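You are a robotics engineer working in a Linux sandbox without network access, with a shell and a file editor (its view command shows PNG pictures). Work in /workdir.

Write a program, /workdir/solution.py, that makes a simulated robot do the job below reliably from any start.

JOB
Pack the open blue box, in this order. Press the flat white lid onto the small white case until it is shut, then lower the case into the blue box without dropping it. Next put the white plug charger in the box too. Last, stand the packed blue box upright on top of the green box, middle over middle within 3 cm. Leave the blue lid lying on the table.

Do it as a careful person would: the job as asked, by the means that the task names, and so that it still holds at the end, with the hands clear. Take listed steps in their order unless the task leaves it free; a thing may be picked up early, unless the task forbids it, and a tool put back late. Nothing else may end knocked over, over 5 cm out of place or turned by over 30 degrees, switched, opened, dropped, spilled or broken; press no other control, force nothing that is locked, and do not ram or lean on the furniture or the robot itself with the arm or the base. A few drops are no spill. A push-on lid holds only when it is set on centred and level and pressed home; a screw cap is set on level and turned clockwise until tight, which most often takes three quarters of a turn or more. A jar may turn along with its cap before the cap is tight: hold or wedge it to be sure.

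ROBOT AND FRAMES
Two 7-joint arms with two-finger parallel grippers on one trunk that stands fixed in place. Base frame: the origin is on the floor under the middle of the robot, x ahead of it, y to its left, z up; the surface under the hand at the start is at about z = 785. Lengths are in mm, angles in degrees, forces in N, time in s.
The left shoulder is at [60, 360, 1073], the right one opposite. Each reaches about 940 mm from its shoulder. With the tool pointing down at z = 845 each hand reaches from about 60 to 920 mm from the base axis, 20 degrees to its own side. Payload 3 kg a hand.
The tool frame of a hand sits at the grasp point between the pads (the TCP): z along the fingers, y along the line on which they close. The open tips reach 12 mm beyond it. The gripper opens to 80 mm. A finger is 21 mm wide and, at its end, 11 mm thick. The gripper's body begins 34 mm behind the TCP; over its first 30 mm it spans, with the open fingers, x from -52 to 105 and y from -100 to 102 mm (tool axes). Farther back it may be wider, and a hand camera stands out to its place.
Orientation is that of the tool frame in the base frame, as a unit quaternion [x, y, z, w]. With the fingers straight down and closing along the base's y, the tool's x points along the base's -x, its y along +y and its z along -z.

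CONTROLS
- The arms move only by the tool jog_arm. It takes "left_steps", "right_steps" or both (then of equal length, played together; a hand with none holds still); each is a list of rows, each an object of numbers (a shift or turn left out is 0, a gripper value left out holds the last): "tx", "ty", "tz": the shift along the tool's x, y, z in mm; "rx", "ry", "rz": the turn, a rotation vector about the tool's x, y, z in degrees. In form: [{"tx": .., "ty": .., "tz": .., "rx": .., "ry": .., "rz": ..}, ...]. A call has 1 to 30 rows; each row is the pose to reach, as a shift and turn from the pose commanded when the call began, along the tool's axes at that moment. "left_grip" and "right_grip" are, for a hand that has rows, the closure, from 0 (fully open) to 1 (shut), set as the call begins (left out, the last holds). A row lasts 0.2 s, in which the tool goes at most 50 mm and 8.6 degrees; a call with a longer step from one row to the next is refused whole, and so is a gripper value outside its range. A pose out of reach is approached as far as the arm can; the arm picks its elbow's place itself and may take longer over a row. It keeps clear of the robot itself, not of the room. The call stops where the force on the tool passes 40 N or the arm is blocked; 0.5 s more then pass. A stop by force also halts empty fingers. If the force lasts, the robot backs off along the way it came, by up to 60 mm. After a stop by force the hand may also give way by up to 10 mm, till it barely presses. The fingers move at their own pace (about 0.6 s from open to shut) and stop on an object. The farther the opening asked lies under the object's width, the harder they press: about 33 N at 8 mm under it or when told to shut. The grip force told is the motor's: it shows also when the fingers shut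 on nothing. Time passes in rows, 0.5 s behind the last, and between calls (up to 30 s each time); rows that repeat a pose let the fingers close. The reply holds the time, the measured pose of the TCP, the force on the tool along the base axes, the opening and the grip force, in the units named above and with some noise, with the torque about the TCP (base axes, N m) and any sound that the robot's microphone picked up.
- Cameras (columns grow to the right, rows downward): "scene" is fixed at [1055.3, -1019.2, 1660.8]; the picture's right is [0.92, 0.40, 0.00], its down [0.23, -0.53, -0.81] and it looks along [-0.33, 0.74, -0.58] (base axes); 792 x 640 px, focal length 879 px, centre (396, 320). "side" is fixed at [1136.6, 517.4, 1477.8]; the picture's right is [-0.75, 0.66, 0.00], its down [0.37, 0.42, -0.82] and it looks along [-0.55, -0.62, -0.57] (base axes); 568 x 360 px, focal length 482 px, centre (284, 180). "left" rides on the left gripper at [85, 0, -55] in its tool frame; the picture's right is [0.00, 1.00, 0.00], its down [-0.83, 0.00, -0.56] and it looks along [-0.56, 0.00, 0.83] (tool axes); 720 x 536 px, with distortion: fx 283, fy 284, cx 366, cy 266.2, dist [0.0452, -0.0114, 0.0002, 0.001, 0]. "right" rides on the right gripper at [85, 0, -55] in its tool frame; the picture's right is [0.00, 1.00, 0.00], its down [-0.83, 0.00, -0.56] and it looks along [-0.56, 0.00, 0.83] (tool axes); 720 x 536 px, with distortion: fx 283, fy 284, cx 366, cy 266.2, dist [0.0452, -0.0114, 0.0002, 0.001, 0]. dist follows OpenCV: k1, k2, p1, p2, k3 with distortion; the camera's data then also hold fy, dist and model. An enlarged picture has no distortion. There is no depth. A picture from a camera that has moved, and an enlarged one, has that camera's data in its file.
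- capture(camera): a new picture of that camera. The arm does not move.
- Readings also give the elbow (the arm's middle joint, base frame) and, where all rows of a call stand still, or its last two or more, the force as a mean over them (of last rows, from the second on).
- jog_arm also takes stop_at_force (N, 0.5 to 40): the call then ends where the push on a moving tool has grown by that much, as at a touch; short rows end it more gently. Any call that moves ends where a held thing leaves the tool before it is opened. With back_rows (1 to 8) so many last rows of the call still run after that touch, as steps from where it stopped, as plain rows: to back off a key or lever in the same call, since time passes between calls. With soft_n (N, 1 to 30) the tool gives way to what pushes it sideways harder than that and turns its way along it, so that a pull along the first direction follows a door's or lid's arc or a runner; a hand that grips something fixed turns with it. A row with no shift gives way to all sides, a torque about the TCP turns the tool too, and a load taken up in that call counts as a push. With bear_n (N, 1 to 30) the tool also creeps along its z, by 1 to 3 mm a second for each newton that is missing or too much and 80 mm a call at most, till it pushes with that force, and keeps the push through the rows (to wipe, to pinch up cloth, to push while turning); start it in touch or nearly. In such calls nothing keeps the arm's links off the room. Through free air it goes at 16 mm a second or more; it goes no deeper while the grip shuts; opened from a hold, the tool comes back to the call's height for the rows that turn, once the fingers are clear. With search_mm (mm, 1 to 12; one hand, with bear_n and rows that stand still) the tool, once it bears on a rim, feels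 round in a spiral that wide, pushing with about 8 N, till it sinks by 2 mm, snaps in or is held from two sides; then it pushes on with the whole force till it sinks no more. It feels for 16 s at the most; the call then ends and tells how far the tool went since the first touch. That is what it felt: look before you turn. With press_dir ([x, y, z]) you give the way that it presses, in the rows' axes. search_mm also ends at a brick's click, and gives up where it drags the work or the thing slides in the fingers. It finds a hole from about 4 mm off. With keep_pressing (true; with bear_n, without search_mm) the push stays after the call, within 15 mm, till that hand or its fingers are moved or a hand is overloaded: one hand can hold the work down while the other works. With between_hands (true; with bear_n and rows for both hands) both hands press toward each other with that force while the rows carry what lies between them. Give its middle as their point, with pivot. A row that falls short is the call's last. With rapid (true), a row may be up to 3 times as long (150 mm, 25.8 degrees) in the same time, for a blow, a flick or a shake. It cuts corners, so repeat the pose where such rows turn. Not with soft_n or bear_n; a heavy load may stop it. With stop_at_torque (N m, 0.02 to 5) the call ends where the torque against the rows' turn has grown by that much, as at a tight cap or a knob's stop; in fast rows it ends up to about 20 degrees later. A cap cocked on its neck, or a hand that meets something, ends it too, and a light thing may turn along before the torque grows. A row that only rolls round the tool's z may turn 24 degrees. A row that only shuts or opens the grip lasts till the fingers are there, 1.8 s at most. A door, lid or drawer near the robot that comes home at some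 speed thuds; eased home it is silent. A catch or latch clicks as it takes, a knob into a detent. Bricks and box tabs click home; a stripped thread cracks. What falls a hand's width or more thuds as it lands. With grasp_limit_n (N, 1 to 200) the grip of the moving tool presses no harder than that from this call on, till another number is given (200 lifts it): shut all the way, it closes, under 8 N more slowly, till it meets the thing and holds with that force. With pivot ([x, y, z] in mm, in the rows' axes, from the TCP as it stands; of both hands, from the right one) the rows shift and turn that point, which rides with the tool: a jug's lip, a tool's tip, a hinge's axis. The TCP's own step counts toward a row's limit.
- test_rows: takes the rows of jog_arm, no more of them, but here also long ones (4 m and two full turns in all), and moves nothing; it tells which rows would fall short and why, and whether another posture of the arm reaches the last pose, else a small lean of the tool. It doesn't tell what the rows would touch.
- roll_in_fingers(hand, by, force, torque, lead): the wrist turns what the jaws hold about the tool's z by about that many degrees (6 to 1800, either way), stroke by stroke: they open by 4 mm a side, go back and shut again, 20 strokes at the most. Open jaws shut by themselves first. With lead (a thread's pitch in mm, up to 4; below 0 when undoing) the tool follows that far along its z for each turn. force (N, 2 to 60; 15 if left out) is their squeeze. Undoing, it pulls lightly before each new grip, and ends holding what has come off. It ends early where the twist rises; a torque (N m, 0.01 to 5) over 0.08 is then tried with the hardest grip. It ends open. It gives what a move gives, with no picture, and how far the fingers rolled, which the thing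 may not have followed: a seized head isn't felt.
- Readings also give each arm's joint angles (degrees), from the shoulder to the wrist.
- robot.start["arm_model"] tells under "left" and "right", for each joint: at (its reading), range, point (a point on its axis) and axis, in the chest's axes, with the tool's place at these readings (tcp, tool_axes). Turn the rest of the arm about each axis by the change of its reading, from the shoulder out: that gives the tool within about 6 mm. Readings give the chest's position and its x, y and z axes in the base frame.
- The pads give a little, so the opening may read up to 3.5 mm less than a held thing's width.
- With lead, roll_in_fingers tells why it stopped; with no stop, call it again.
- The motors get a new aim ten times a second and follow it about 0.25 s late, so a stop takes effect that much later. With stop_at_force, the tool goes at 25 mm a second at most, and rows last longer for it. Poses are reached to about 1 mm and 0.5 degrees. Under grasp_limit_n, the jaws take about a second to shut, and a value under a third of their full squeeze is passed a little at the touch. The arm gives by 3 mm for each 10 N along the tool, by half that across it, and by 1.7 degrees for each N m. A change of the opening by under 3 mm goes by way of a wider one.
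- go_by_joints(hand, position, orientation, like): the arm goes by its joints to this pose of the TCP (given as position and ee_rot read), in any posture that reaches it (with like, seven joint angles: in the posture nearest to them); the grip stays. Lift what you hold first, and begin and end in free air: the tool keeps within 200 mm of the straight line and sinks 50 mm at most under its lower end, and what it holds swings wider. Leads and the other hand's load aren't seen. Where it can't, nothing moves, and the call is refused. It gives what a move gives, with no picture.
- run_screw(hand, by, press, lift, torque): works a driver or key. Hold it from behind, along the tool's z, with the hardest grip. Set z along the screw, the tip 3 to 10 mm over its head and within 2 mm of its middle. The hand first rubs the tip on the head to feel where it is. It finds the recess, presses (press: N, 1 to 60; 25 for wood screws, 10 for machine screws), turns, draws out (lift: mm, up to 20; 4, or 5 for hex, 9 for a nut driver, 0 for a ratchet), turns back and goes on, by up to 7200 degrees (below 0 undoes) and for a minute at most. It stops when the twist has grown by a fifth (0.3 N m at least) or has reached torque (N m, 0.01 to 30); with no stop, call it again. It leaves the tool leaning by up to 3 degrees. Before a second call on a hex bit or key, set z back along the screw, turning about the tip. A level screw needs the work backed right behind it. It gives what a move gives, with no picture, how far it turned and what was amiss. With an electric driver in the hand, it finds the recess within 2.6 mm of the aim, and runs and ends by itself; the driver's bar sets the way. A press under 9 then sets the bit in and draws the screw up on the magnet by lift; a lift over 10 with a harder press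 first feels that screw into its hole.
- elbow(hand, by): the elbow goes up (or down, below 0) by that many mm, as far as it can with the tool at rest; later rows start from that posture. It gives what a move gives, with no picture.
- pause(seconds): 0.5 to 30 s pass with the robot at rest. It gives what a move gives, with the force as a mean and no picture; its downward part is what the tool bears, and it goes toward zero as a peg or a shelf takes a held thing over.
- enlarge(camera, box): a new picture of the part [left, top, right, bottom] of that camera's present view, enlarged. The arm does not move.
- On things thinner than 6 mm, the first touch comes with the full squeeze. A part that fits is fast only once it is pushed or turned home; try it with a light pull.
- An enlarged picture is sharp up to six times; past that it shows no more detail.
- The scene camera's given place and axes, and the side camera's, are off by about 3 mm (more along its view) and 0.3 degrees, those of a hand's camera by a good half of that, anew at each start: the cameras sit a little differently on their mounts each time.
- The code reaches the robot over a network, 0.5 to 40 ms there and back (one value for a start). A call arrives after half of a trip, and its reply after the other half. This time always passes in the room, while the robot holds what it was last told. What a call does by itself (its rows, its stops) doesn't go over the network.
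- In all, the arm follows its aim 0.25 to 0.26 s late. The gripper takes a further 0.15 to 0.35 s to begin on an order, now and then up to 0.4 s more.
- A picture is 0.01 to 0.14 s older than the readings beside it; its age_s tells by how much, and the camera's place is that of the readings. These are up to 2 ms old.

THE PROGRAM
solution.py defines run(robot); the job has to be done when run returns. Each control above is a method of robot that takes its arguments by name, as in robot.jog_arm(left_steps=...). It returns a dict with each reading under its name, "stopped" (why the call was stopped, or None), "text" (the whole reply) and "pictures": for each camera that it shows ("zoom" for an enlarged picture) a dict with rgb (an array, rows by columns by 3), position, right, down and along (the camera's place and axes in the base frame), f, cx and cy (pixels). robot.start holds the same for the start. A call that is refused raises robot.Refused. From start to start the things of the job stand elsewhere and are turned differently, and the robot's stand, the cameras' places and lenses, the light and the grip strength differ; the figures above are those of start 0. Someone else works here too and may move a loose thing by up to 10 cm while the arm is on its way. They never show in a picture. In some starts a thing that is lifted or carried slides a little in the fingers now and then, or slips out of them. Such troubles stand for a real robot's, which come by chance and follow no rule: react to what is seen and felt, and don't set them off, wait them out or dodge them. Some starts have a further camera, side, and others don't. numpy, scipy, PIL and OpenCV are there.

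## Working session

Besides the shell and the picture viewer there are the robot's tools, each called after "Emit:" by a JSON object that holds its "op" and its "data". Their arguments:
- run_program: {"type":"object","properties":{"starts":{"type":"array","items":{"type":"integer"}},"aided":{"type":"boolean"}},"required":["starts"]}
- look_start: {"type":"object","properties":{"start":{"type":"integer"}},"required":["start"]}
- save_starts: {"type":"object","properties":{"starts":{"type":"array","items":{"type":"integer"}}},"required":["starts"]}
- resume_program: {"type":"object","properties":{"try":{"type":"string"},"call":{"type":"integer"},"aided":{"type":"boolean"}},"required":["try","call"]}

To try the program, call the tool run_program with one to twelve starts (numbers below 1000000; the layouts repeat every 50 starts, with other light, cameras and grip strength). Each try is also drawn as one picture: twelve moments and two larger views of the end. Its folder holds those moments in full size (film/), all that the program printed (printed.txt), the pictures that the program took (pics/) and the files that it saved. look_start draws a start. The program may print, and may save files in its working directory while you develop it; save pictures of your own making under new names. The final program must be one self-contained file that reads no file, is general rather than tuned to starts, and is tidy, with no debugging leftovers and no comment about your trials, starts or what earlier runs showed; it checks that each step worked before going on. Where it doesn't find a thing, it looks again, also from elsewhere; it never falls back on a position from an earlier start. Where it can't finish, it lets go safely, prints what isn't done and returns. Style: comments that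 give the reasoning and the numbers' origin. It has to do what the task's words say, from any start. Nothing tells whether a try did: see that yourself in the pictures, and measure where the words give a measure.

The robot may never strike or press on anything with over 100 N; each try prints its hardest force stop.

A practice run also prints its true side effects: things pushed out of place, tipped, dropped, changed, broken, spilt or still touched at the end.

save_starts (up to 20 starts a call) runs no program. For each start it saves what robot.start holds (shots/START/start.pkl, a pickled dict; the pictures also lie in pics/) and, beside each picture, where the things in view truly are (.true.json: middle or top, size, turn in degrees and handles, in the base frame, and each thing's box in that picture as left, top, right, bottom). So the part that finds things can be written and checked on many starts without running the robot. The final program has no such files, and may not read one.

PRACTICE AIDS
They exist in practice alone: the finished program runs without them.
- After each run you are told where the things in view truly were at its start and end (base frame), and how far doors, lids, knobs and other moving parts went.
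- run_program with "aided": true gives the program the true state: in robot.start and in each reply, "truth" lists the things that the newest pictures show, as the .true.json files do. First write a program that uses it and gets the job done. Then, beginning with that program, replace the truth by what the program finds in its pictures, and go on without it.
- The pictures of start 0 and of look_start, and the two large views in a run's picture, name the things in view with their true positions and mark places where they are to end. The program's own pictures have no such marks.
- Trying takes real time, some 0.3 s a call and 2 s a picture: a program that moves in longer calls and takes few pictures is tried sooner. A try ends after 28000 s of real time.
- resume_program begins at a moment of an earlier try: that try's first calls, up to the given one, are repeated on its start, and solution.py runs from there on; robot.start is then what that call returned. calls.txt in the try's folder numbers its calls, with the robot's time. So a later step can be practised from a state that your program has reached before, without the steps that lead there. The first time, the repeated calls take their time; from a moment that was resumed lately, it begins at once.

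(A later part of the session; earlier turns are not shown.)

```bash
cd /workdir; cut -c1-230 runs/013_start2/log.txt; echo; cut -c1-250 runs/013_start7/log.txt; wc -l src/*
```

```text
0 0s survey ['box', 'green box', 'case', 'lid', 'charger'] [] 
1 0s measure case side (677.3 24.2 784.6 y60.9 t0) 1.00 0.98 0.99 TRUE(682 26 785 y-119 t0)
2 0s measure lid side (818.1 15.6 786.7 y-89.8 t0) 1.00 0.99 1.00 
3 0s measure charger right (679.9 -84.8 783.0 y72.8 t0) 0.82 0.94 0.99 TRUE(678 -87 785 y-107 t0)
3 0s move lid left (818.1 15.6 801.5 y-179.8 t20) 39.20 58 
   .4 r [ 377.9 -480.7 1119.8] o79.8 F[0.6 0.  0.5] n5   {}
   .5 l [ 333.4   40.6 1181.9] o79.9 F[ 0.4  0.3 -0.1] n5   {}
   .6 l [722.   21.3 965.6] o79.9 F[-0.3 -0.3  0.8] n20   {}
   .7 l [817.3  13.  909.4] o79.9 F[ 0.1 -0.2  0.6] n5   {}
   .8 l [817.3  17.3 862. ] o79.9 F[-0.5 -0.1 -0.6] n4   {' lid': ([820.0, 17.0, 790.0], 90.0, 0)}
9 19s measure lid left (819.3 18.0 784.0 y-90.0 t0) 1.00 0.99 1.00 TRUE(820 17 785 y90 t0)
   .10 l [819.4  20.  841.6] o79.9 F[0.6 0.2 0.1] n1   {' lid': ([820.0, 17.0, 790.0], 90.0, 0)}
   .11 l [818.8  19.2 801.7] o79.9 F[0.  0.3 0.3] n3   {' lid': ([820.0, 17.0, 790.0], 90.0, 0)}
   .12 l [818.8  19.3 801.3] o57.3 F[-0.4  0.   0.4] n5   {' lid': ([820.0, 19.0, 790.0], 90.0, 0)}
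12 24s closed lid left (818.8 19.3 801.3 y-180.2 t20) 57.30 TRUE(820 19 785 y90 t0)
   .13 l [818.8  17.4 886.1] o57.3 F[ 0.  -1.3  0.5] n4   {' lid': ([820.0, 17.0, 874.0], 90.0, 0)}
   .14 l [665.1  32.4 900.3] o57.3 F[-0.2 -0.2 -0.7] n7   {'case': ([682.0, 26.0, 820.0], -119.0, 0), ' lid': ([666.0, 32.0, 889.0], 61.0, 1)}
15 28s in hand lid left (666.5 33.5 882.7 y-119.0 t1) 0.68 [-2.7  0.1 -1. ] 1.26 TRUE(666 32 884 y61 t1)
16 28s measure case left (682.6 27.4 784.3 y60.5 t0) 0.97 0.98 0.58 TRUE(682 26 785 y-119 t0)
   .17 l [681.3  27.6 879.9] o57.3 F[-1.   0.1 -0.3] n1   {'case': ([682.0, 26.0, 820.0], -119.0, 0), ' lid': ([683.0, 27.0, 868.0], 60.0, 1)}
   .18 l [681.7  26.2 868.3] o57.3 F[0.3 0.3 0.9] n13  stopped in row 10 (left hand): the force on the tool changed by as much as was asked; the commanded pose now lies on the row's lin {'case': ([683.0, 26.0, 821.0], -119.0, 0), 
18 31s seat lid left (681.7 26.2 868.3 y-209.7 t21) [ 0.8 -0.5 -0.2]  TRUE(683 26 852 y60 t1)
   .19 l [681.7  25.9 866.5] o57.3 F[-1.9 -0.3 14.7] n11 snap  {'case': ([683.0, 25.0, 820.0], -119.0, 0), ' lid': ([683.0, 25.0, 855.0], 60.0, 0)}
19 34s press lid left (681.7 25.9 866.5 y-209.8 t21) [ 0.8 -0.8 -2. ] snap TRUE(683 25 850 y60 t0)
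   .20 l [681.7  26.3 866.7] o68.5 F[-0.4 -0.2 -0.4] n5   {'case': ([683.0, 25.0, 820.0], -119.0, 0), ' lid': ([683.0, 25.0, 855.0], 60.0, 0)}
   .21 l [680.1  28.1 916.2] o68.5 F[ 0.4 -0.8  0.2] n2   {'case': ([683.0, 25.0, 820.0], -119.0, 0), ' lid': ([683.0, 25.0, 855.0], 60.0, 0)}
21 38s SAY SETBACK the left arm fell short 
   .22 l [ 441.2  386.2 1081.3] o68.5 F[ 0.2  0.5 -0.3] n20   {}
   .23 l [ 379.1  481.  1122.6] o68.5 F[ 0.   0.  -0.1] n5   {}
27 44s survey ['lid'] [('box', np.float64(1.07)), ('green box', np.float64(2.11)), ('case', np.float64(1.34)), ('lid', np.float64(-1.6)), ('charger', np.float64(0.92))] 
28 44s measure lid scene (688.2 36.9 785.0 y46.7 t0) 0.28 0.74 1.00 TRUE(683 25 850 y60 t0)
28 44s measure lid scene (688.2 36.9 785.0 y46.7 t0) 0.28 0.74 1.00 TRUE(683 25 850 y60 t0)
29 44s measure lid right (703.9 59.0 784.9 y54.9 t0) 0.24 0.71 1.00 TRUE(683 25 850 y60 t0)
29 44s measure lid right (711.4 69.0 784.6 y54.5 t0) 0.23 0.73 1.00 TRUE(683 25 850 y60 t0)
29 44s SAY SETBACK not found: ['lid'] 
33 44s survey ['lid'] [('box', np.float64(1.07)), ('green box', np.float64(2.11)), ('case', np.float64(1.36)), ('charger', np.float64(0.91))] 
34 44s measure lid scene (688.3 36.9 785.0 y46.6 t0) 0.29 0.74 1.00 TRUE(683 25 850 y60 t0)
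34 44s measure lid scene (688.3 36.9 785.0 y46.6 t0) 0.29 0.74 1.00 TRUE(683 25 850 y60 t0)
35 44s measure lid right (701.3 55.3 784.9 y55.1 t0) 0.23 0.71 1.00 TRUE(683 25 850 y60 t0)
35 44s measure lid right (713.4 72.5 784.7 y54.9 t0) 0.39 0.73 1.00 TRUE(683 25 850 y60 t0)
35 44s SAY SETBACK not found: ['lid'] 
39 44s survey ['lid'] [('box', np.float64(1.07)), ('green box', np.float64(2.11)), ('case', np.float64(1.37)), ('charger', np.float64(0.91))] 
39 44s END cpu 14 

0 0s survey ['box', 'green box', 'case', 'lid', 'charger'] [] 
1 0s measure case scene (684.4 114.6 784.4 y60.4 t0) 1.00 0.98 0.95 TRUE(683 120 785 y-120 t0)
2 0s measure lid scene (822.2 159.9 785.4 y-269.8 t0) 1.00 1.01 1.00 
3 0s measure charger scene (750.2 -296.1 784.7 y86.9 t0) 0.72 0.95 0.99 TRUE(746 -290 785 y-93 t0)
3 0s move lid left (822.2 159.9 798.6 y0.2 t0) 20.24 58 
   .4 r [ 378.7 -480.1 1119.2] o80.2 F[0.4 0.5 0. ] n6   {}
   .5 l [ 592.3  289.9 1189.7] o79.9 F[0.2 0.7 0.3] n5   {}
   .6 l [822.3 159.6 907.7] o79.9 F[ 0.2 -0.4  1.2] n9   {}
   .7 l [821.8 160.2 858.7] o79.9 F[-0.5 -0.3  0.2] n4   {' lid': ([820.0, 165.0, 790.0], 90.0, 0)}
8 14s measure lid left (820.3 164.1 786.0 y-269.9 t0) 1.00 0.98 1.00 TRUE(820 165 785 y90 t0)
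   .9 l [819.8 163.7 839.5] o79.9 F[0.4 0.4 1. ] n1   {' lid': ([820.0, 165.0, 790.0], 90.0, 0)}
   .10 l [820.2 163.9 797.5] o79.9 F[ 1.1 -0.1  0.3] n3   {' lid': ([820.0, 165.0, 790.0], 90.0, 0)}
   .11 l [820.2 164.  797.5] o57.1 F[ 0.5 -0.1 -0.7] n5   {' lid': ([820.0, 164.0, 790.0], 90.0, 0)}
11 20s closed lid left (820.2 164.0 797.5 y0.0 t0) 57.10 TRUE(820 164 785 y90 t0)
   .12 l [820.4 163.4 882.9] o57.1 F[-0.2 -0.1 -1.1] n4   {' lid': ([820.0, 163.0, 875.0], 90.0, 0)}
   .13 l [696.7 106.5 895.5] o57.1 F[0.1 0.1 0.7] n6   {'case': ([683.0, 120.0, 820.0], -120.0, 0), ' lid': ([696.0, 107.0, 888.0], 60.0, 0)}
14 23s in hand lid left (696.9 104.8 883.2 y60.5 t1) 0.97 [-1.6 -0.9  0.2] 0.64 TRUE(696 107 883 y60 t0)
15 23s measure case left (683.1 118.7 785.8 y60.2 t0) 0.97 0.98 0.84 TRUE(683 120 785 y-120 t0)
   .16 l [682.9 120.4 877.4] o57.1 F[-0.8  0.3 -0.5] n1   {'case': ([683.0, 120.0, 820.0], -120.0, 0), ' lid': ([682.0, 121.0, 869.0], 60.0, 0)}
   .17 l [684.1 120.8 864.4] o57.1 F[-0.4 -1.   0.6] n13  stopped in row 12 (left hand): the force on the tool changed by as much as was asked; the commanded pose now lies on the row's lin {'case': ([684.0, 121.0, 821.0], -120.0, 0), ' lid': ([684.0,
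17 27s seat lid left (684.1 120.8 864.4 y-29.7 t0) [ 1.   0.5 -0.3]  TRUE(684 121 852 y60 t0)
   .18 l [684.8 120.2 863.3] o57.1 F[-0.6  1.1  1.5] n11 snap stopped in row 11 (left hand): the force on the tool changed by as much as was asked; the commanded pose now lies on the row's lin {'case': ([684.0, 120.0, 821.0], -120.0, 0), ' lid': ([68
18 30s press lid left (684.8 120.2 863.3 y-29.7 t1) [ 1.7 -0.1 -1.4] snap TRUE(684 120 850 y60 t0)
   .19 l [683.6 120.  862.8] o68.3 F[-0.6  0.5  0.3] n5   {'case': ([683.0, 120.0, 820.0], -120.0, 0), ' lid': ([683.0, 120.0, 855.0], 60.0, 0)}
   .20 l [683.7 120.7 923.4] o68.3 F[ 0.8  0.3 -0.5] n2   {'case': ([683.0, 120.0, 820.0], -120.0, 0), ' lid': ([683.0, 120.0, 855.0], 60.0, 0)}
20 32s move shut case left (683.1 118.7 859.0 y60.2 t0) 46.84 41 TRUE(683 120 785 y-120 t0)
   .21 l [683.7 120.8 923.2] o63.1 F[-0.3  1.2  0.2] n5   {'case': ([683.0, 120.0, 820.0], -120.0, 0), ' lid': ([683.0, 120.0, 855.0], 60.0, 0)}
   .22 l [683.7 118.5 918.8] o63.1 F[1.4 0.4 1. ] n12   {'case': ([683.0, 120.0, 820.0], -120.0, 0), ' lid': ([683.0, 120.0, 855.0], 60.0, 0)}
23 37s measure shut case left (683.6 121.5 784.3 y60.3 t0) 0.84 0.98 1.00 TRUE(683 120 785 y-120 t0)
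   .24 l [683.4 121.4 897.9] o63.1 F[ 0.  -0.1 -1.5] n1   {'case': ([683.0, 120.0, 820.0], -120.0, 0), ' lid': ([683.0, 120.0, 855.0], 60.0, 0)}
   .25 l [683.8 121.3 859.1] o63.1 F[-0.2  0.1 -0.2] n3   {'case': ([683.0, 120.0, 820.0], -120.0, 0), ' lid': ([683.0, 120.0, 855.0], 60.0, 0)}
   .26 l [683.7 121.3 859.1] o40.6 F[-0.2 -0.3  0.4] n5   {'case': ([683.0, 120.0, 820.0], -120.0, 0), ' lid': ([683.0, 120.0, 855.0], 60.0, 0)}
26 42s closed shut case left (683.7 121.3 859.1 y60.0 t0) 40.60 TRUE(683 120 785 y-120 t0)
   .27 l [683.2 122.4 970.4] o40.6 F[-0.1 -0.2 -1.3] n5   {'case': ([683.0, 121.0, 932.0], -120.0, 0), ' lid': ([683.0, 121.0, 967.0], 60.0, 0)}
   .28 l [ 488.8 -195.7  976.6] o40.6 F[ 0.8  0.2 -1.1] n15   {'case': ([488.0, -194.0, 938.0], 136.0, 0), ' lid': ([488.0, -195.0, 973.0], -44.0, 0)}
29 47s in hand shut case left (488.7 -196.8 901.1 y-44.5 t0) 0.64 [ 0.9 -1.5 -1.4] 0.14 TRUE(488 -194 902 y136 t0)
30 47s measure box left (512.6 -217.9 785.0 y-46.5 t0) 0.97 0.64 TRUE(511 -215 785 y133 t0)
   .31 l [ 488.3 -192.   976.5] o40.6 F[-0.2 -0.1 -0.5] n1   {'case': ([488.0, -191.0, 938.0], 134.0, 0), ' lid': ([488.0, -191.0, 973.0], -47.0, 0)}
   .32 l [ 488.8 -191.2  863.1] o40.6 F[0.7 0.  0.3] n20  stopped in row 19 (left hand): the force on the tool changed by as much as was asked; the commanded pose now lies on the row's lin {'case': ([488.0, -190.0, 825.0], 134.0, 0), 'blue': ([511.0,
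32 55s lowered shut case left (488.8 -191.2 863.1 y-46.8 t0) [-0.1 -0.3 -1.4] True TRUE(488 -190 789 y134 t0)
   .33 l [ 488.8 -191.2  863.1] o51.5 F[-0.8 -0.2  0.3] n5   {'case': ([488.0, -190.0, 824.0], 134.0, 0), 'blue': ([511.0, -215.0, 833.0], 43.0, 0), ' lid': ([488.0, -190.0, 859.0], -46.0, 0)}
   .34 l [ 489.3 -190.9  923.2] o51.5 F[-0.6 -0.5 -0.8] n2   {'case': ([488.0, -190.0, 824.0], 134.0, 0), 'blue': ([511.0, -215.0, 833.0], 43.0, 0), ' lid': ([488.0, -190.0, 859.0], -46.0, 0)}
34 58s move charger right (750.2 -296.1 803.0 y86.9 t0) 33.25 36 TRUE(746 -290 785 y-93 t0)
   .35 l [ 489.3 -191.   924.7] o51.5 F[ 0.2  0.4 -0.3] n1   {'case': ([488.0, -190.0, 824.0], 134.0, 0), 'blue': ([511.0, -215.0, 833.0], 43.0, 0), ' lid': ([488.0, -190.0, 859.0], -46.0, 0)}
   .36 l [ 382.   480.3 1119.9] o51.5 F[-0.2  0.4 -0.8] n16   {}
   .37 r [ 378.9 -480.1 1119.5] o58.2 F[ 0.6  0.  -0.5] n5   {}
   .38 r [ 748.7 -295.3  905.4] o58.2 F[0.  0.3 0.3] n11   {'rger': ([746.0, -299.0, 797.0], -93.0, 0)}
   .39 r [ 750.  -297.   862.7] o58.2 F[ 0.4 -0.1 -0.4] n3   {}
40 69s measure charger right (812.2 -200.0 785.0 y-164.3 t0) 0.00 0.00 0.00 TRUE(732 -379 785 y-97 t0)
40 69s measure charger right (824.6 -209.3 785.0 y-24.1 t0) 0.00 0.00 0.00 TRUE(732 -379 785 y-97 t0)
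40 69s SAY SETBACK the charger is not where it was 
   .41 r [ 749.6 -297.5  907. ] o58.2 F[-0.7  0.2  0.3] n1   {}
   .42 r [ 378.4 -480.  1119.4] o58.2 F[ 0.1 -0.2 -0.6] n11   {}
46 73s survey ['charger'] [('box', np.float64(1.53)), ('green box', np.float64(1.62)), ('charger', np.float64(-1.2))] 
47 73s measure charger scene (736.3 -386.1 784.5 y82.8 t0) 0.76 0.94 0.99 TRUE(732 -379 785 y-97 t0)
47 73s move charger right (736.3 -386.1 803.0 y82.8 t0) 33.14 36 TRUE(732 -379 785 y-97 t0)
   .48 r [ 378.5 -479.9 1119.4] o58.2 F[-0.2 -0.6  0.3] n5   {}
   .49 r [ 736.7 -386.4  906.1] o58.2 F[ 0.4  0.3 -0.4] n10   {'rger': ([731.0, -388.0, 797.0], -97.0, 0)}
   .50 r [ 736.3 -386.7  862.3] o58.2 F[-0.5  0.2 -0.2] n3   {'rger': ([731.0, -388.0, 797.0], -97.0, 0)}
51 82s measure charger right (732.3 -378.7 785.0 y-97.5 t0) 0.89 0.96 1.00 TRUE(732 -379 785 y-97 t0)
   .52 r [ 732.4 -378.7  842.4] o58.2 F[ 0.  -0.2  0.3] n1   {'rger': ([731.0, -388.0, 797.0], -97.0, 0)}
   .53 r [ 732.5 -378.3  802.7] o58.2 F[ 0.8  0.  -0.2] n3   {'rger': ([731.0, -388.0, 797.0], -97.0, 0)}
   .54 r [ 732.4 -378.3  802.5] o35.1 F[ 0.2  0.3 -0.2] n5   {'rger': ([731.0, -388.0, 797.0], -97.0, 0)}
54 87s closed charger right (732.4 -378.3 802.5 y82.5 t0) 35.10 TRUE(732 -379 785 y-97 t0)
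   .55 r [ 731.9 -378.6  913.8] o35.1 F[ 0.4  0.3 -0.5] n5   {'rger': ([730.0, -389.0, 908.0], -97.0, 0)}
   .56 r [ 527.8 -234.   932.4] o35.1 F[-0.2 -0.3 -1.4] n11   {'blue': ([511.0, -215.0, 833.0], 43.0, 0), 'rger': ([535.0, -241.0, 927.0], -46.0, 0), ' lid': ([488.0, -190.0, 859.0], -46.0, 0)}
57 92s in hand charger right (527.1 -234.3 915.4 y-46.6 t1) 0.82 [-0.7 -0.5  0.7] 0.96 TRUE(529 -235 915 y-46 t0)
58 92s measure box right (509.8 -214.1 785.0 y-47.3 t0) 0.98 0.72 TRUE(511 -215 785 y133 t0)
   .59 r [ 524.7 -229.8  933.1] o35.1 F[ 0.3  0.4 -0.9] n1   {'blue': ([511.0, -215.0, 833.0], 43.0, 0), 'rger': ([532.0, -237.0, 928.0], -47.0, 0), ' lid': ([488.0, -190.0, 859.0], -46.0, 0)}
   .60 r [ 524.6 -230.   862.5] o35.1 F[-1.3  0.  -0.6] n5   {'case': ([488.0, -190.0, 824.0], 134.0, 0), 'blue': ([511.0, -215.0, 833.0], 43.0, 0), 'rger': ([532.0, -237.0, 857.0], -47.0, 0), ' lid': ([488.0, -190.0, 859.0], -46.0, 0)}
60 96s lowered charger right (524.6 -230.0 862.5 y-227.1 t0) [-0.1  0.2 -0.5] False TRUE(526 -230 845 y-47 t0)
   .61 r [ 524.7 -230.1  862.5] o46.4 F[-0.3  0.3  0.4] n5   {'case': ([488.0, -190.0, 824.0], 134.0, 0), 'blue': ([511.0, -215.0, 833.0], 43.0, 0), 'rger': ([532.0, -238.0, 801.0], -47.0, 0), ' lid': ([488.0, -190.0, 859.0], -46.0, 0)}
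   .62 r [ 525.7 -230.   923.2] o46.4 F[ 0.4  0.4 -0.5] n2   {'blue': ([511.0, -215.0, 833.0], 43.0, 0), ' lid': ([488.0, -190.0, 859.0], -46.0, 0)}
62 99s move box left (552.3 -174.7 862.7 y-47.3 t0) 26.06 6.00 TRUE(511 -215 785 y133 t0)
   .63 r [ 525.7 -230.2  924. ] o46.4 F[ 0.3 -0.4 -0.5] n1   {'blue': ([511.0, -215.0, 833.0], 43.0, 0), ' lid': ([488.0, -190.0, 859.0], -46.0, 0)}
   .64 r [ 379.4 -480.1 1120. ] o46.4 F[0.  0.3 0.1] n13   {}
   .65 l [ 381.8  480.7 1120.6] o28.3 F[0.2 0.1 1. ] n5   {}
   .66 l [ 551.3 -175.9  923.3] o28.3 F[ 0.1 -0.7 -0.6] n16   {'blue': ([511.0, -215.0, 833.0], 43.0, 0), ' lid': ([488.0, -190.0, 859.0], -46.0, 0)}
   .67 l [ 551.7 -175.1  923. ] o28.3 F[ 0.6 -0.7 -0.4] n1   {'blue': ([511.0, -215.0, 833.0], 43.0, 0), ' lid': ([488.0, -190.0, 859.0], -46.0, 0)}
68 109s measure box left (512.6 -217.9 785.0 y-48.0 t0) 0.86 0.78 TRUE(511 -215 785 y133 t0)
   .69 l [ 556.1 -178.5  902.8] o28.3 F[0.1 0.1 0.9] n1   {'case': ([488.0, -190.0, 824.0], 134.0, 0), 'blue': ([511.0, -215.0, 833.0], 43.0, 0), ' lid': ([488.0, -190.0, 859.0], -46.0, 0)}
   .70 l [ 555.9 -179.2  862.6] o28.3 F[ 0.2  0.2 -0.3] n3   {'case': ([488.0, -190.0, 824.0], 134.0, 0), 'blue': ([511.0, -215.0, 833.0], 43.0, 0), 'rger': ([532.0, -238.0, 801.0], -47.0, 0), ' lid': ([488.0, -190.0, 859.0], -46.0, 0)}
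   .71 l [ 555.9 -179.2  862.6] o5.1 F[ 0.3  0.8 -0.4] n5   {'case': ([487.0, -190.0, 825.0], 133.0, 0), 'blue': ([510.0, -215.0, 834.0], 42.0, 0), 'rger': ([530.0, -238.0, 801.0], -48.0, 0), ' lid': ([487.0, -190.0, 859.0], -47.0, 0)}
71 114s closed box left (555.9 -179.2 862.6 y-47.8 t0) 5.10 TRUE(510 -215 785 y132 t0)
   .72 l [ 555.5 -178.5  954.2] o5.1 F[-0.4  0.2 -2.3] n4   {'case': ([486.0, -189.0, 916.0], 133.0, 0), 'blue': ([509.0, -214.0, 925.0], 42.0, 0), 'rger': ([529.0, -237.0, 893.0], -48.0, 0), ' lid': ([487.0, -189.0, 951.0], -47.0, 0)}
   .73 l [451.5 308.7 956.2] o5.1 F[ 0.5  0.6 -1.4] n20   {'case': ([401.0, 261.0, 918.0], 168.0, 0), 'blue': ([434.0, 253.0, 927.0], 77.0, 0), 'rger': ([463.0, 246.0, 894.0], -13.0, 0), ' lid': ([401.0, 261.0, 953.0], -12.0, 0)}
   .74 l [435.8 382.9 957. ] o5.1 F[ 0.1 -0.3 -1.5] n3   {'case': ([390.0, 330.0, 919.0], 174.0, 1), 'blue': ([424.0, 325.0, 928.0], 83.0, 1), 'rger': ([454.0, 321.0, 896.0], -8.0, 1), ' lid': ([390.0, 330.0, 954.0], -6.0, 1)}
   .75 l [435.5 383.  941.4] o5.1 F[ 0.1 -0.3  1.1] n13  stopped in row 9 (left hand): the force on the tool changed by as much as was asked; the commanded pose now lies on the row's line {'case': ([390.0, 330.0, 904.0], 174.0, 0), 'blue': ([423.0, 3
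75 124s lowered box left (435.5 383.0 941.4 y-7.3 t0) [ 1.2  0.5 -0.2] TRUE(423 326 864 y173 t0)
   .76 l [434.6 383.1 941.5] o16.3 F[ 0.   0.6 -0.3] n5   {'case': ([390.0, 330.0, 903.0], 174.0, 0), 'blue': ([423.0, 326.0, 912.0], 83.0, 0), 'rger': ([453.0, 321.0, 880.0], -8.0, 0), ' lid': ([390.0, 330.0, 938.0], -7.0, 0)}
   .77 l [ 435.   382.2 1001.8] o16.3 F[-0.5  0.6 -0.2] n2   {'blue': ([423.0, 326.0, 912.0], 83.0, 0), ' lid': ([390.0, 330.0, 938.0], -7.0, 0)}
   .78 l [ 435.   382.3 1002.7] o16.3 F[-0.2 -1.   0.2] n1   {'blue': ([423.0, 326.0, 912.0], 83.0, 0), ' lid': ([390.0, 330.0, 938.0], -7.0, 0)}
   .79 l [ 380.9  479.6 1119.6] o16.3 F[ 0.2 -0.7  0.2] n4   {}
79 128s END cpu 12 
  122 src/a_geom.py
  130 src/b_arm.py
  259 src/c_view.py
   40 src/d_find.py
  208 src/e_plan.py
  324 src/f_job.py
   48 src/z_dev.py
 1131 total
```

```bash
cd /workdir; ls; cat build.sh; wc -l src/*.py; cat src/a_geom.py src/b_arm.py
```

```text
build.sh
dv.py
e.py
info.py
info2.py
mm.py
mont.py
pics
pp.sh
runs
shots
solution.py
src
start0
t_cal.py
t_cal2.py
t_detect.py
t_find.py
t_map.py
t_plan.py
t_stats.py
xlib.py
#!/bin/bash
cd /workdir; cat src/[a-y]_*.py src/z_dev.py > solution.py; python3 -c "import ast;ast.parse(open('solution.py').read())"; wc -l solution.py
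  122 src/a_geom.py
  130 src/b_arm.py
  259 src/c_view.py
   40 src/d_find.py
  208 src/e_plan.py
  324 src/f_job.py
   48 src/z_dev.py
 1131 total
"""Pack the blue box: shut the case, put it and the charger in, stand the box on the green one.

Things are found by fitting their known shapes to the colours in the pictures: roughly from all
cameras, then exactly from the hand that is about to work on them.  Every move is chosen from a
list of grasps and set-down poses that is checked for reach and for room round the hand.
Lengths are in mm, angles in degrees, forces in N.  A pose is a 4 x 4 matrix in the base frame.
"""
import copy
import functools
import itertools
from collections import namedtuple

import cv2
import numpy as np
from scipy.ndimage import gaussian_filter1d, map_coordinates
from scipy.spatial.transform import Rotation

TABLE = 785.0                                  # height of the table top (task sheet)


class Setback(Exception):
    """A step did not work out.  The job then looks again and goes on from what it sees."""


# ---------------------------------------------------------------------------- poses

def frame(position=(0, 0, 0), yaw=0.0, pitch=0.0, roll=0.0):
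    """The pose at a position, turned about z, then about the new y, then about the new x."""
    (ca, cb, cc), (sa, sb, sc) = (f(np.radians([yaw, pitch, roll])) for f in (np.cos, np.sin))
    return np.array([[ca * cb, ca * sb * sc - sa * cc, ca * sb * cc + sa * sc, position[0]],
                     [sa * cb, sa * sb * sc + ca * cc, sa * sb * cc - ca * sc, position[1]],
                     [-sb, cb * sc, cb * cc, position[2]],
                     [0, 0, 0, 1.0]])


DOWN = np.diag([-1.0, 1.0, -1.0, 1.0])         # fingers down, closing along y; its own inverse
inv = np.linalg.inv


def apply(pose, points):
    return np.asarray(points, float) @ pose[:3, :3].T + pose[:3, 3]


def moved(pose, x=0.0, y=0.0, z=0.0, yaw=0.0):
    """The pose shifted along the base axes and turned about the upright through its origin."""
    new = frame(yaw=yaw) @ pose
    new[:3, 3] = pose[:3, 3] + (x, y, z)
    return new


def nudged(pose, change):
    """The pose shifted by the first three numbers and turned by the rotation vector after them."""
    new = moved(pose, *change[:3])
    new[:3, :3] = Rotation.from_rotvec(change[3:], degrees=True).as_matrix() @ pose[:3, :3]
    return new


def turn_between(a, b):
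    """The rotation vector, in base axes, that turns pose a into pose b."""
    return Rotation.from_matrix(b[:3, :3] @ a[:3, :3].T).as_rotvec(degrees=True)


def angle(a, b):
    return np.linalg.norm(turn_between(a, b))


def apart(a, b):
    """Level distance between two poses."""
    return np.linalg.norm(a[:2, 3] - b[:2, 3])


def wrap(degrees, period=360.0):
    return (degrees + period / 2) % period - period / 2


def heading(vector):
    return np.degrees(np.arctan2(vector[1], vector[0]))


# ---------------------------------------------------------------------------- the things

def ring(length, width, radius, z):
    """The corners of a level rounded rectangle, in order."""
    arc = np.linspace(0, np.pi / 2, 5 if radius else 1)
    return np.array([(sx * (length / 2 - radius) + radius * np.cos(a + k * np.pi / 2),
                      sy * (width / 2 - radius) + radius * np.sin(a + k * np.pi / 2), z)
                     for k, (sx, sy) in enumerate(((1, 1), (-1, 1), (-1, -1), (1, -1)))
                     for a in arc])


def stack(*rings):
    return np.vstack([ring(*r) for r in rings])


def grid(*axes):
    return np.array(list(itertools.product(*axes)), float)


# Shapes as measured in close pictures: origin in the middle of the foot, x along the length.
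LID = stack((54.2, 37.9, 10, 0), (55.8, 39.5, 10.7, 1), (55.8, 39.5, 10.7, 8.3), (53, 36.7, 9.3, 9.7))
CASE = stack((47.5, 33.3, 9.3, 0), (47, 32.8, 9.1, 3), (48.3, 34, 9.4, 71.2))
LID_SEAT = 66.5                                # foot of the lid over the foot of the shut case
CHARGER = stack((38, 30, 1, 0), (44, 36, 4, 3), (44, 36, 4, 21), (38, 30, 1, 24))
PINS = grid((30, 40), (-11, 11), (10, 14))     # the outer half of the charger's two pins
BOX_FOOT, BOX_SHOULDER = ring(152, 122, 0, 0), ring(152, 122, 0, 87)     # the blue outside
BOX_RIM = ring(145, 115, 0, 97)                # the brown liner stands out above it
BOX_FLOOR, BOX_WALL = 4.0, 6.0

# colour and outline (a convex hull): how it looks.  size: the room it takes, as the fingers
# feel it, about a middle that lies `ahead` along x.
Kind = namedtuple("Kind", "colour outline size ahead", defaults=[0.0])
KINDS = {
    "lid": Kind("white", LID, (58, 41, 9.5)),
    "case": Kind("white", CASE, (48, 34, 71)),
    "shut case": Kind("white", np.vstack([CASE, LID + (0, 0, LID_SEAT)]), (58, 41, 76)),
    "charger": Kind("white", CHARGER, (62, 36, 24), 9.0),
    "box": Kind("blue", np.vstack([BOX_FOOT, BOX_SHOULDER, BOX_RIM]), (152, 122, 97)),
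    "green box": Kind("green", stack((163, 163, 0, 0), (163, 163, 0, 79)), (165, 165, 79)),
    "box lid": Kind("blue", stack((152, 122, 0, 0), (152, 122, 0, 26)), (152, 122, 26)),
    "button": Kind("red", stack((36, 36, 18, 92), (36, 36, 18, 99), (20, 20, 10, 105)), (44, 44, 105)),
    "button box": Kind("white", stack((110, 84, 5, 0), (110, 84, 5, 70)), (116, 90, 84)),
}


# ---------------------------------------------------------------------------- an arm

@functools.cache
def hand_points(opening):
    """Points on those faces of a hand that may meet something, in the tool frame.

    The spans are the task sheet's.  The hand's belly was felt out against the rim of the box:
    it comes to 23.3 mm behind the TCP, and to 34 at its two ends.
    """
    belly = grid(np.linspace(-31, 31, 7), np.linspace(-102, 102, 27), [0])
    belly[:, 2] = -np.interp(np.abs(belly[:, 1]), (60, 70, 85, 95), (23.3, 25, 32, 34))
    return np.vstack([belly, *finger_points(opening),
                      grid((-33, 33), np.linspace(-102, 102, 21), (-50, -75, -100)),      # its flanks
                      grid((-52, -42), (-25, -12, 0, 12, 25), (-42, -70)),      # the block on one side
                      grid(np.linspace(58, 106, 6), (-22, -11, 0, 11, 22), (-45, -70))])      # camera


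def finger_points(opening):
    """Each finger: 21 mm wide, 11 thick at its tip and 24 where it meets the hand."""
    one = np.vstack([grid((-10.5, 0, 10.5), opening / 2 + np.array([0, 0.5, 1]) * thick, [z])
                     for z, thick in ((12, 11), (0, 13), (-12, 18), (-23, 24))])
    return one, one * (1, -1, 1)


class Arm:
    """Moves one arm through poses of the base frame, and keeps its newest readings."""

    def __init__(self, robot, hand):
        self.robot, self.hand = robot, hand
        self.side = 1 if hand == "left" else -1
        self.shoulder = np.array([60, 360 * self.side, 1073.0])               # task sheet
        self.note(robot.start)
        self.aim = self.pose                   # rows count from the pose commanded, not reached
        # At rest the hand is high and out to its side, its camera turned to the table's middle.
        self.rest = frame((380, 480 * self.side, 1120), -35 * self.side) @ DOWN

    def note(self, reply):
        self.pose = frame(reply[self.hand + "_position"])
        self.pose[:3, :3] = Rotation.from_quat(reply[self.hand + "_ee_rot"]).as_matrix()
        self.opening = reply[self.hand + "_opening"]
        self.elbow = np.array(reply[self.hand + "_elbow"])
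        self.heard = str(reply.get("heard", ""))

    def wrist(self, tool):
        """The wrist's centre for a tool pose, and the last joint's turn off the middle of its range.

        By the arm model the wrist lies 207 mm behind the TCP and 88 mm to the shoulder's side of
        the tool's axis, and the last joint has its middle 45 degrees round from the arm's plane.
        """
        flange = tool[:3, 3] - 207 * tool[:3, 2]
        out = (flange - self.shoulder) @ tool[:3, :2]
        return flange - tool[:3, :2] @ out * (88 / np.hypot(*out)), wrap(heading(-out) + 45 * self.side)

    def slack(self, tool):
        """What is left of the arm's reach, in mm or degrees, whichever is less.

        Shoulder and wrist are 719 mm apart at full stretch, and the last joint turns 164 degrees
        either way (arm model); a little of each is kept back for the elbow's own choice.
        """
        centre, twist = self.wrist(tool)
        stretch = np.linalg.norm(centre - self.shoulder)
        return min(712 - stretch, stretch - 220, 152 - abs(twist))

    def path(self, start, end, step):
        """Poses on the line from start to end, turning the way that the last joint allows."""
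        yaw = sum(sign * (heading(pose[:3, 3] - self.shoulder) + self.wrist(pose)[1])
                  for sign, pose in ((1, end), (-1, start)))
        lean, shift = turn_between(start, moved(end, yaw=-yaw)), end[:3, 3] - start[:3, 3]
        count = int(max(np.linalg.norm(shift) / step, (abs(yaw) + np.linalg.norm(lean)) / 8)) + 1
        return [moved(nudged(start, np.append(shift, lean) * part), yaw=yaw * part)
                for part in np.arange(1, count + 1) / count]

    def rows(self, poses):
        steps = [inv(self.aim) @ pose for pose in poses]
        return {self.hand + "_steps": [
            dict(zip(("tx", "ty", "tz", "rx", "ry", "rz"),
                     np.append(step[:3, 3], turn_between(np.eye(4), step)).tolist())) for step in steps]}

    def follow(self, poses, **options):
        """One call of jog_arm through these poses; returns its reply."""
        reply = self.robot.jog_arm(**self.rows(poses), **options)
        self.note(reply)
        gap = self.pose[:3, 3] - poses[-1][:3, 3]
        if reply["stopped"] or np.linalg.norm(gap) > 3 or angle(self.pose, poses[-1]) > 2:
            self.aim = self.pose
        else:       # each pose is missed anew by half a mm: trust the command more than the reading
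            self.aim = nudged(poses[-1], 0.3 * np.append(gap, turn_between(poses[-1], self.pose)))
        return reply

    def go(self, tool, step=45):
        """Moves through free air, `step` mm to the row."""
        poses = self.path(self.aim, tool, step)
        for first in range(0, len(poses), 20):                # 20 rows stay under half a turn
            stopped = self.follow(poses[first:first + 20])["stopped"]
            if stopped:
                raise Setback(f"the {self.hand} arm was stopped: {stopped}")
        if np.linalg.norm(self.pose[:3, 3] - tool[:3, 3]) > 6 or angle(self.pose, tool) > 4:
            raise Setback(f"the {self.hand} arm fell short")

    def lower(self, tool, beyond=0.0, force=3.0):
        """Comes down to a pose, and so far beyond it; ends at a touch, and tells if there was one.

        A stop comes 0.25 s late, so the rows are short where the touch is expected.
        """
        poses = self.path(self.aim, moved(tool, z=7 if beyond else 0), 15)
        if beyond:
            poses += [moved(tool, z=z) for z in np.linspace(6, -beyond, 12)]
        return bool(self.follow(poses, stop_at_force=force)["stopped"])

    def open_to(self, width):
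        """Sets the fingers; they take up to 1.4 s to begin and get there (task sheet)."""
        self.follow([self.aim] * 5, **{self.hand + "_grip": float(np.clip(1 - width / 80, 0, 1))})

    def press(self, force):
        """Pushes straight down till that force; the arm itself gives 3 mm for each 10 N."""
        depth = 4 + 0.4 * force
        self.follow(self.path(self.aim, moved(self.aim, z=-depth), 1.0), stop_at_force=force)

    def hiders(self, own_camera):
        """Convex clouds of points that cover this arm in a picture."""
        parts = [*finger_points(self.opening), grid((-52, 25), (-102, 102), (-34, -60))]
        if own_camera:
            return [apply(self.pose, part) for part in parts]
        parts.append(grid((-52, 106), (-102, 102), (-30, -130)))
        joints = [self.shoulder, self.elbow, self.wrist(self.pose)[0], apply(self.pose, (0, 0, -150))]
        ball = 55 * grid(*[(-1, 1)] * 3)
        return ([apply(self.pose, part) for part in parts]
                + [np.vstack([a + ball, b + ball]) for a, b in zip(joints, joints[1:])])
```

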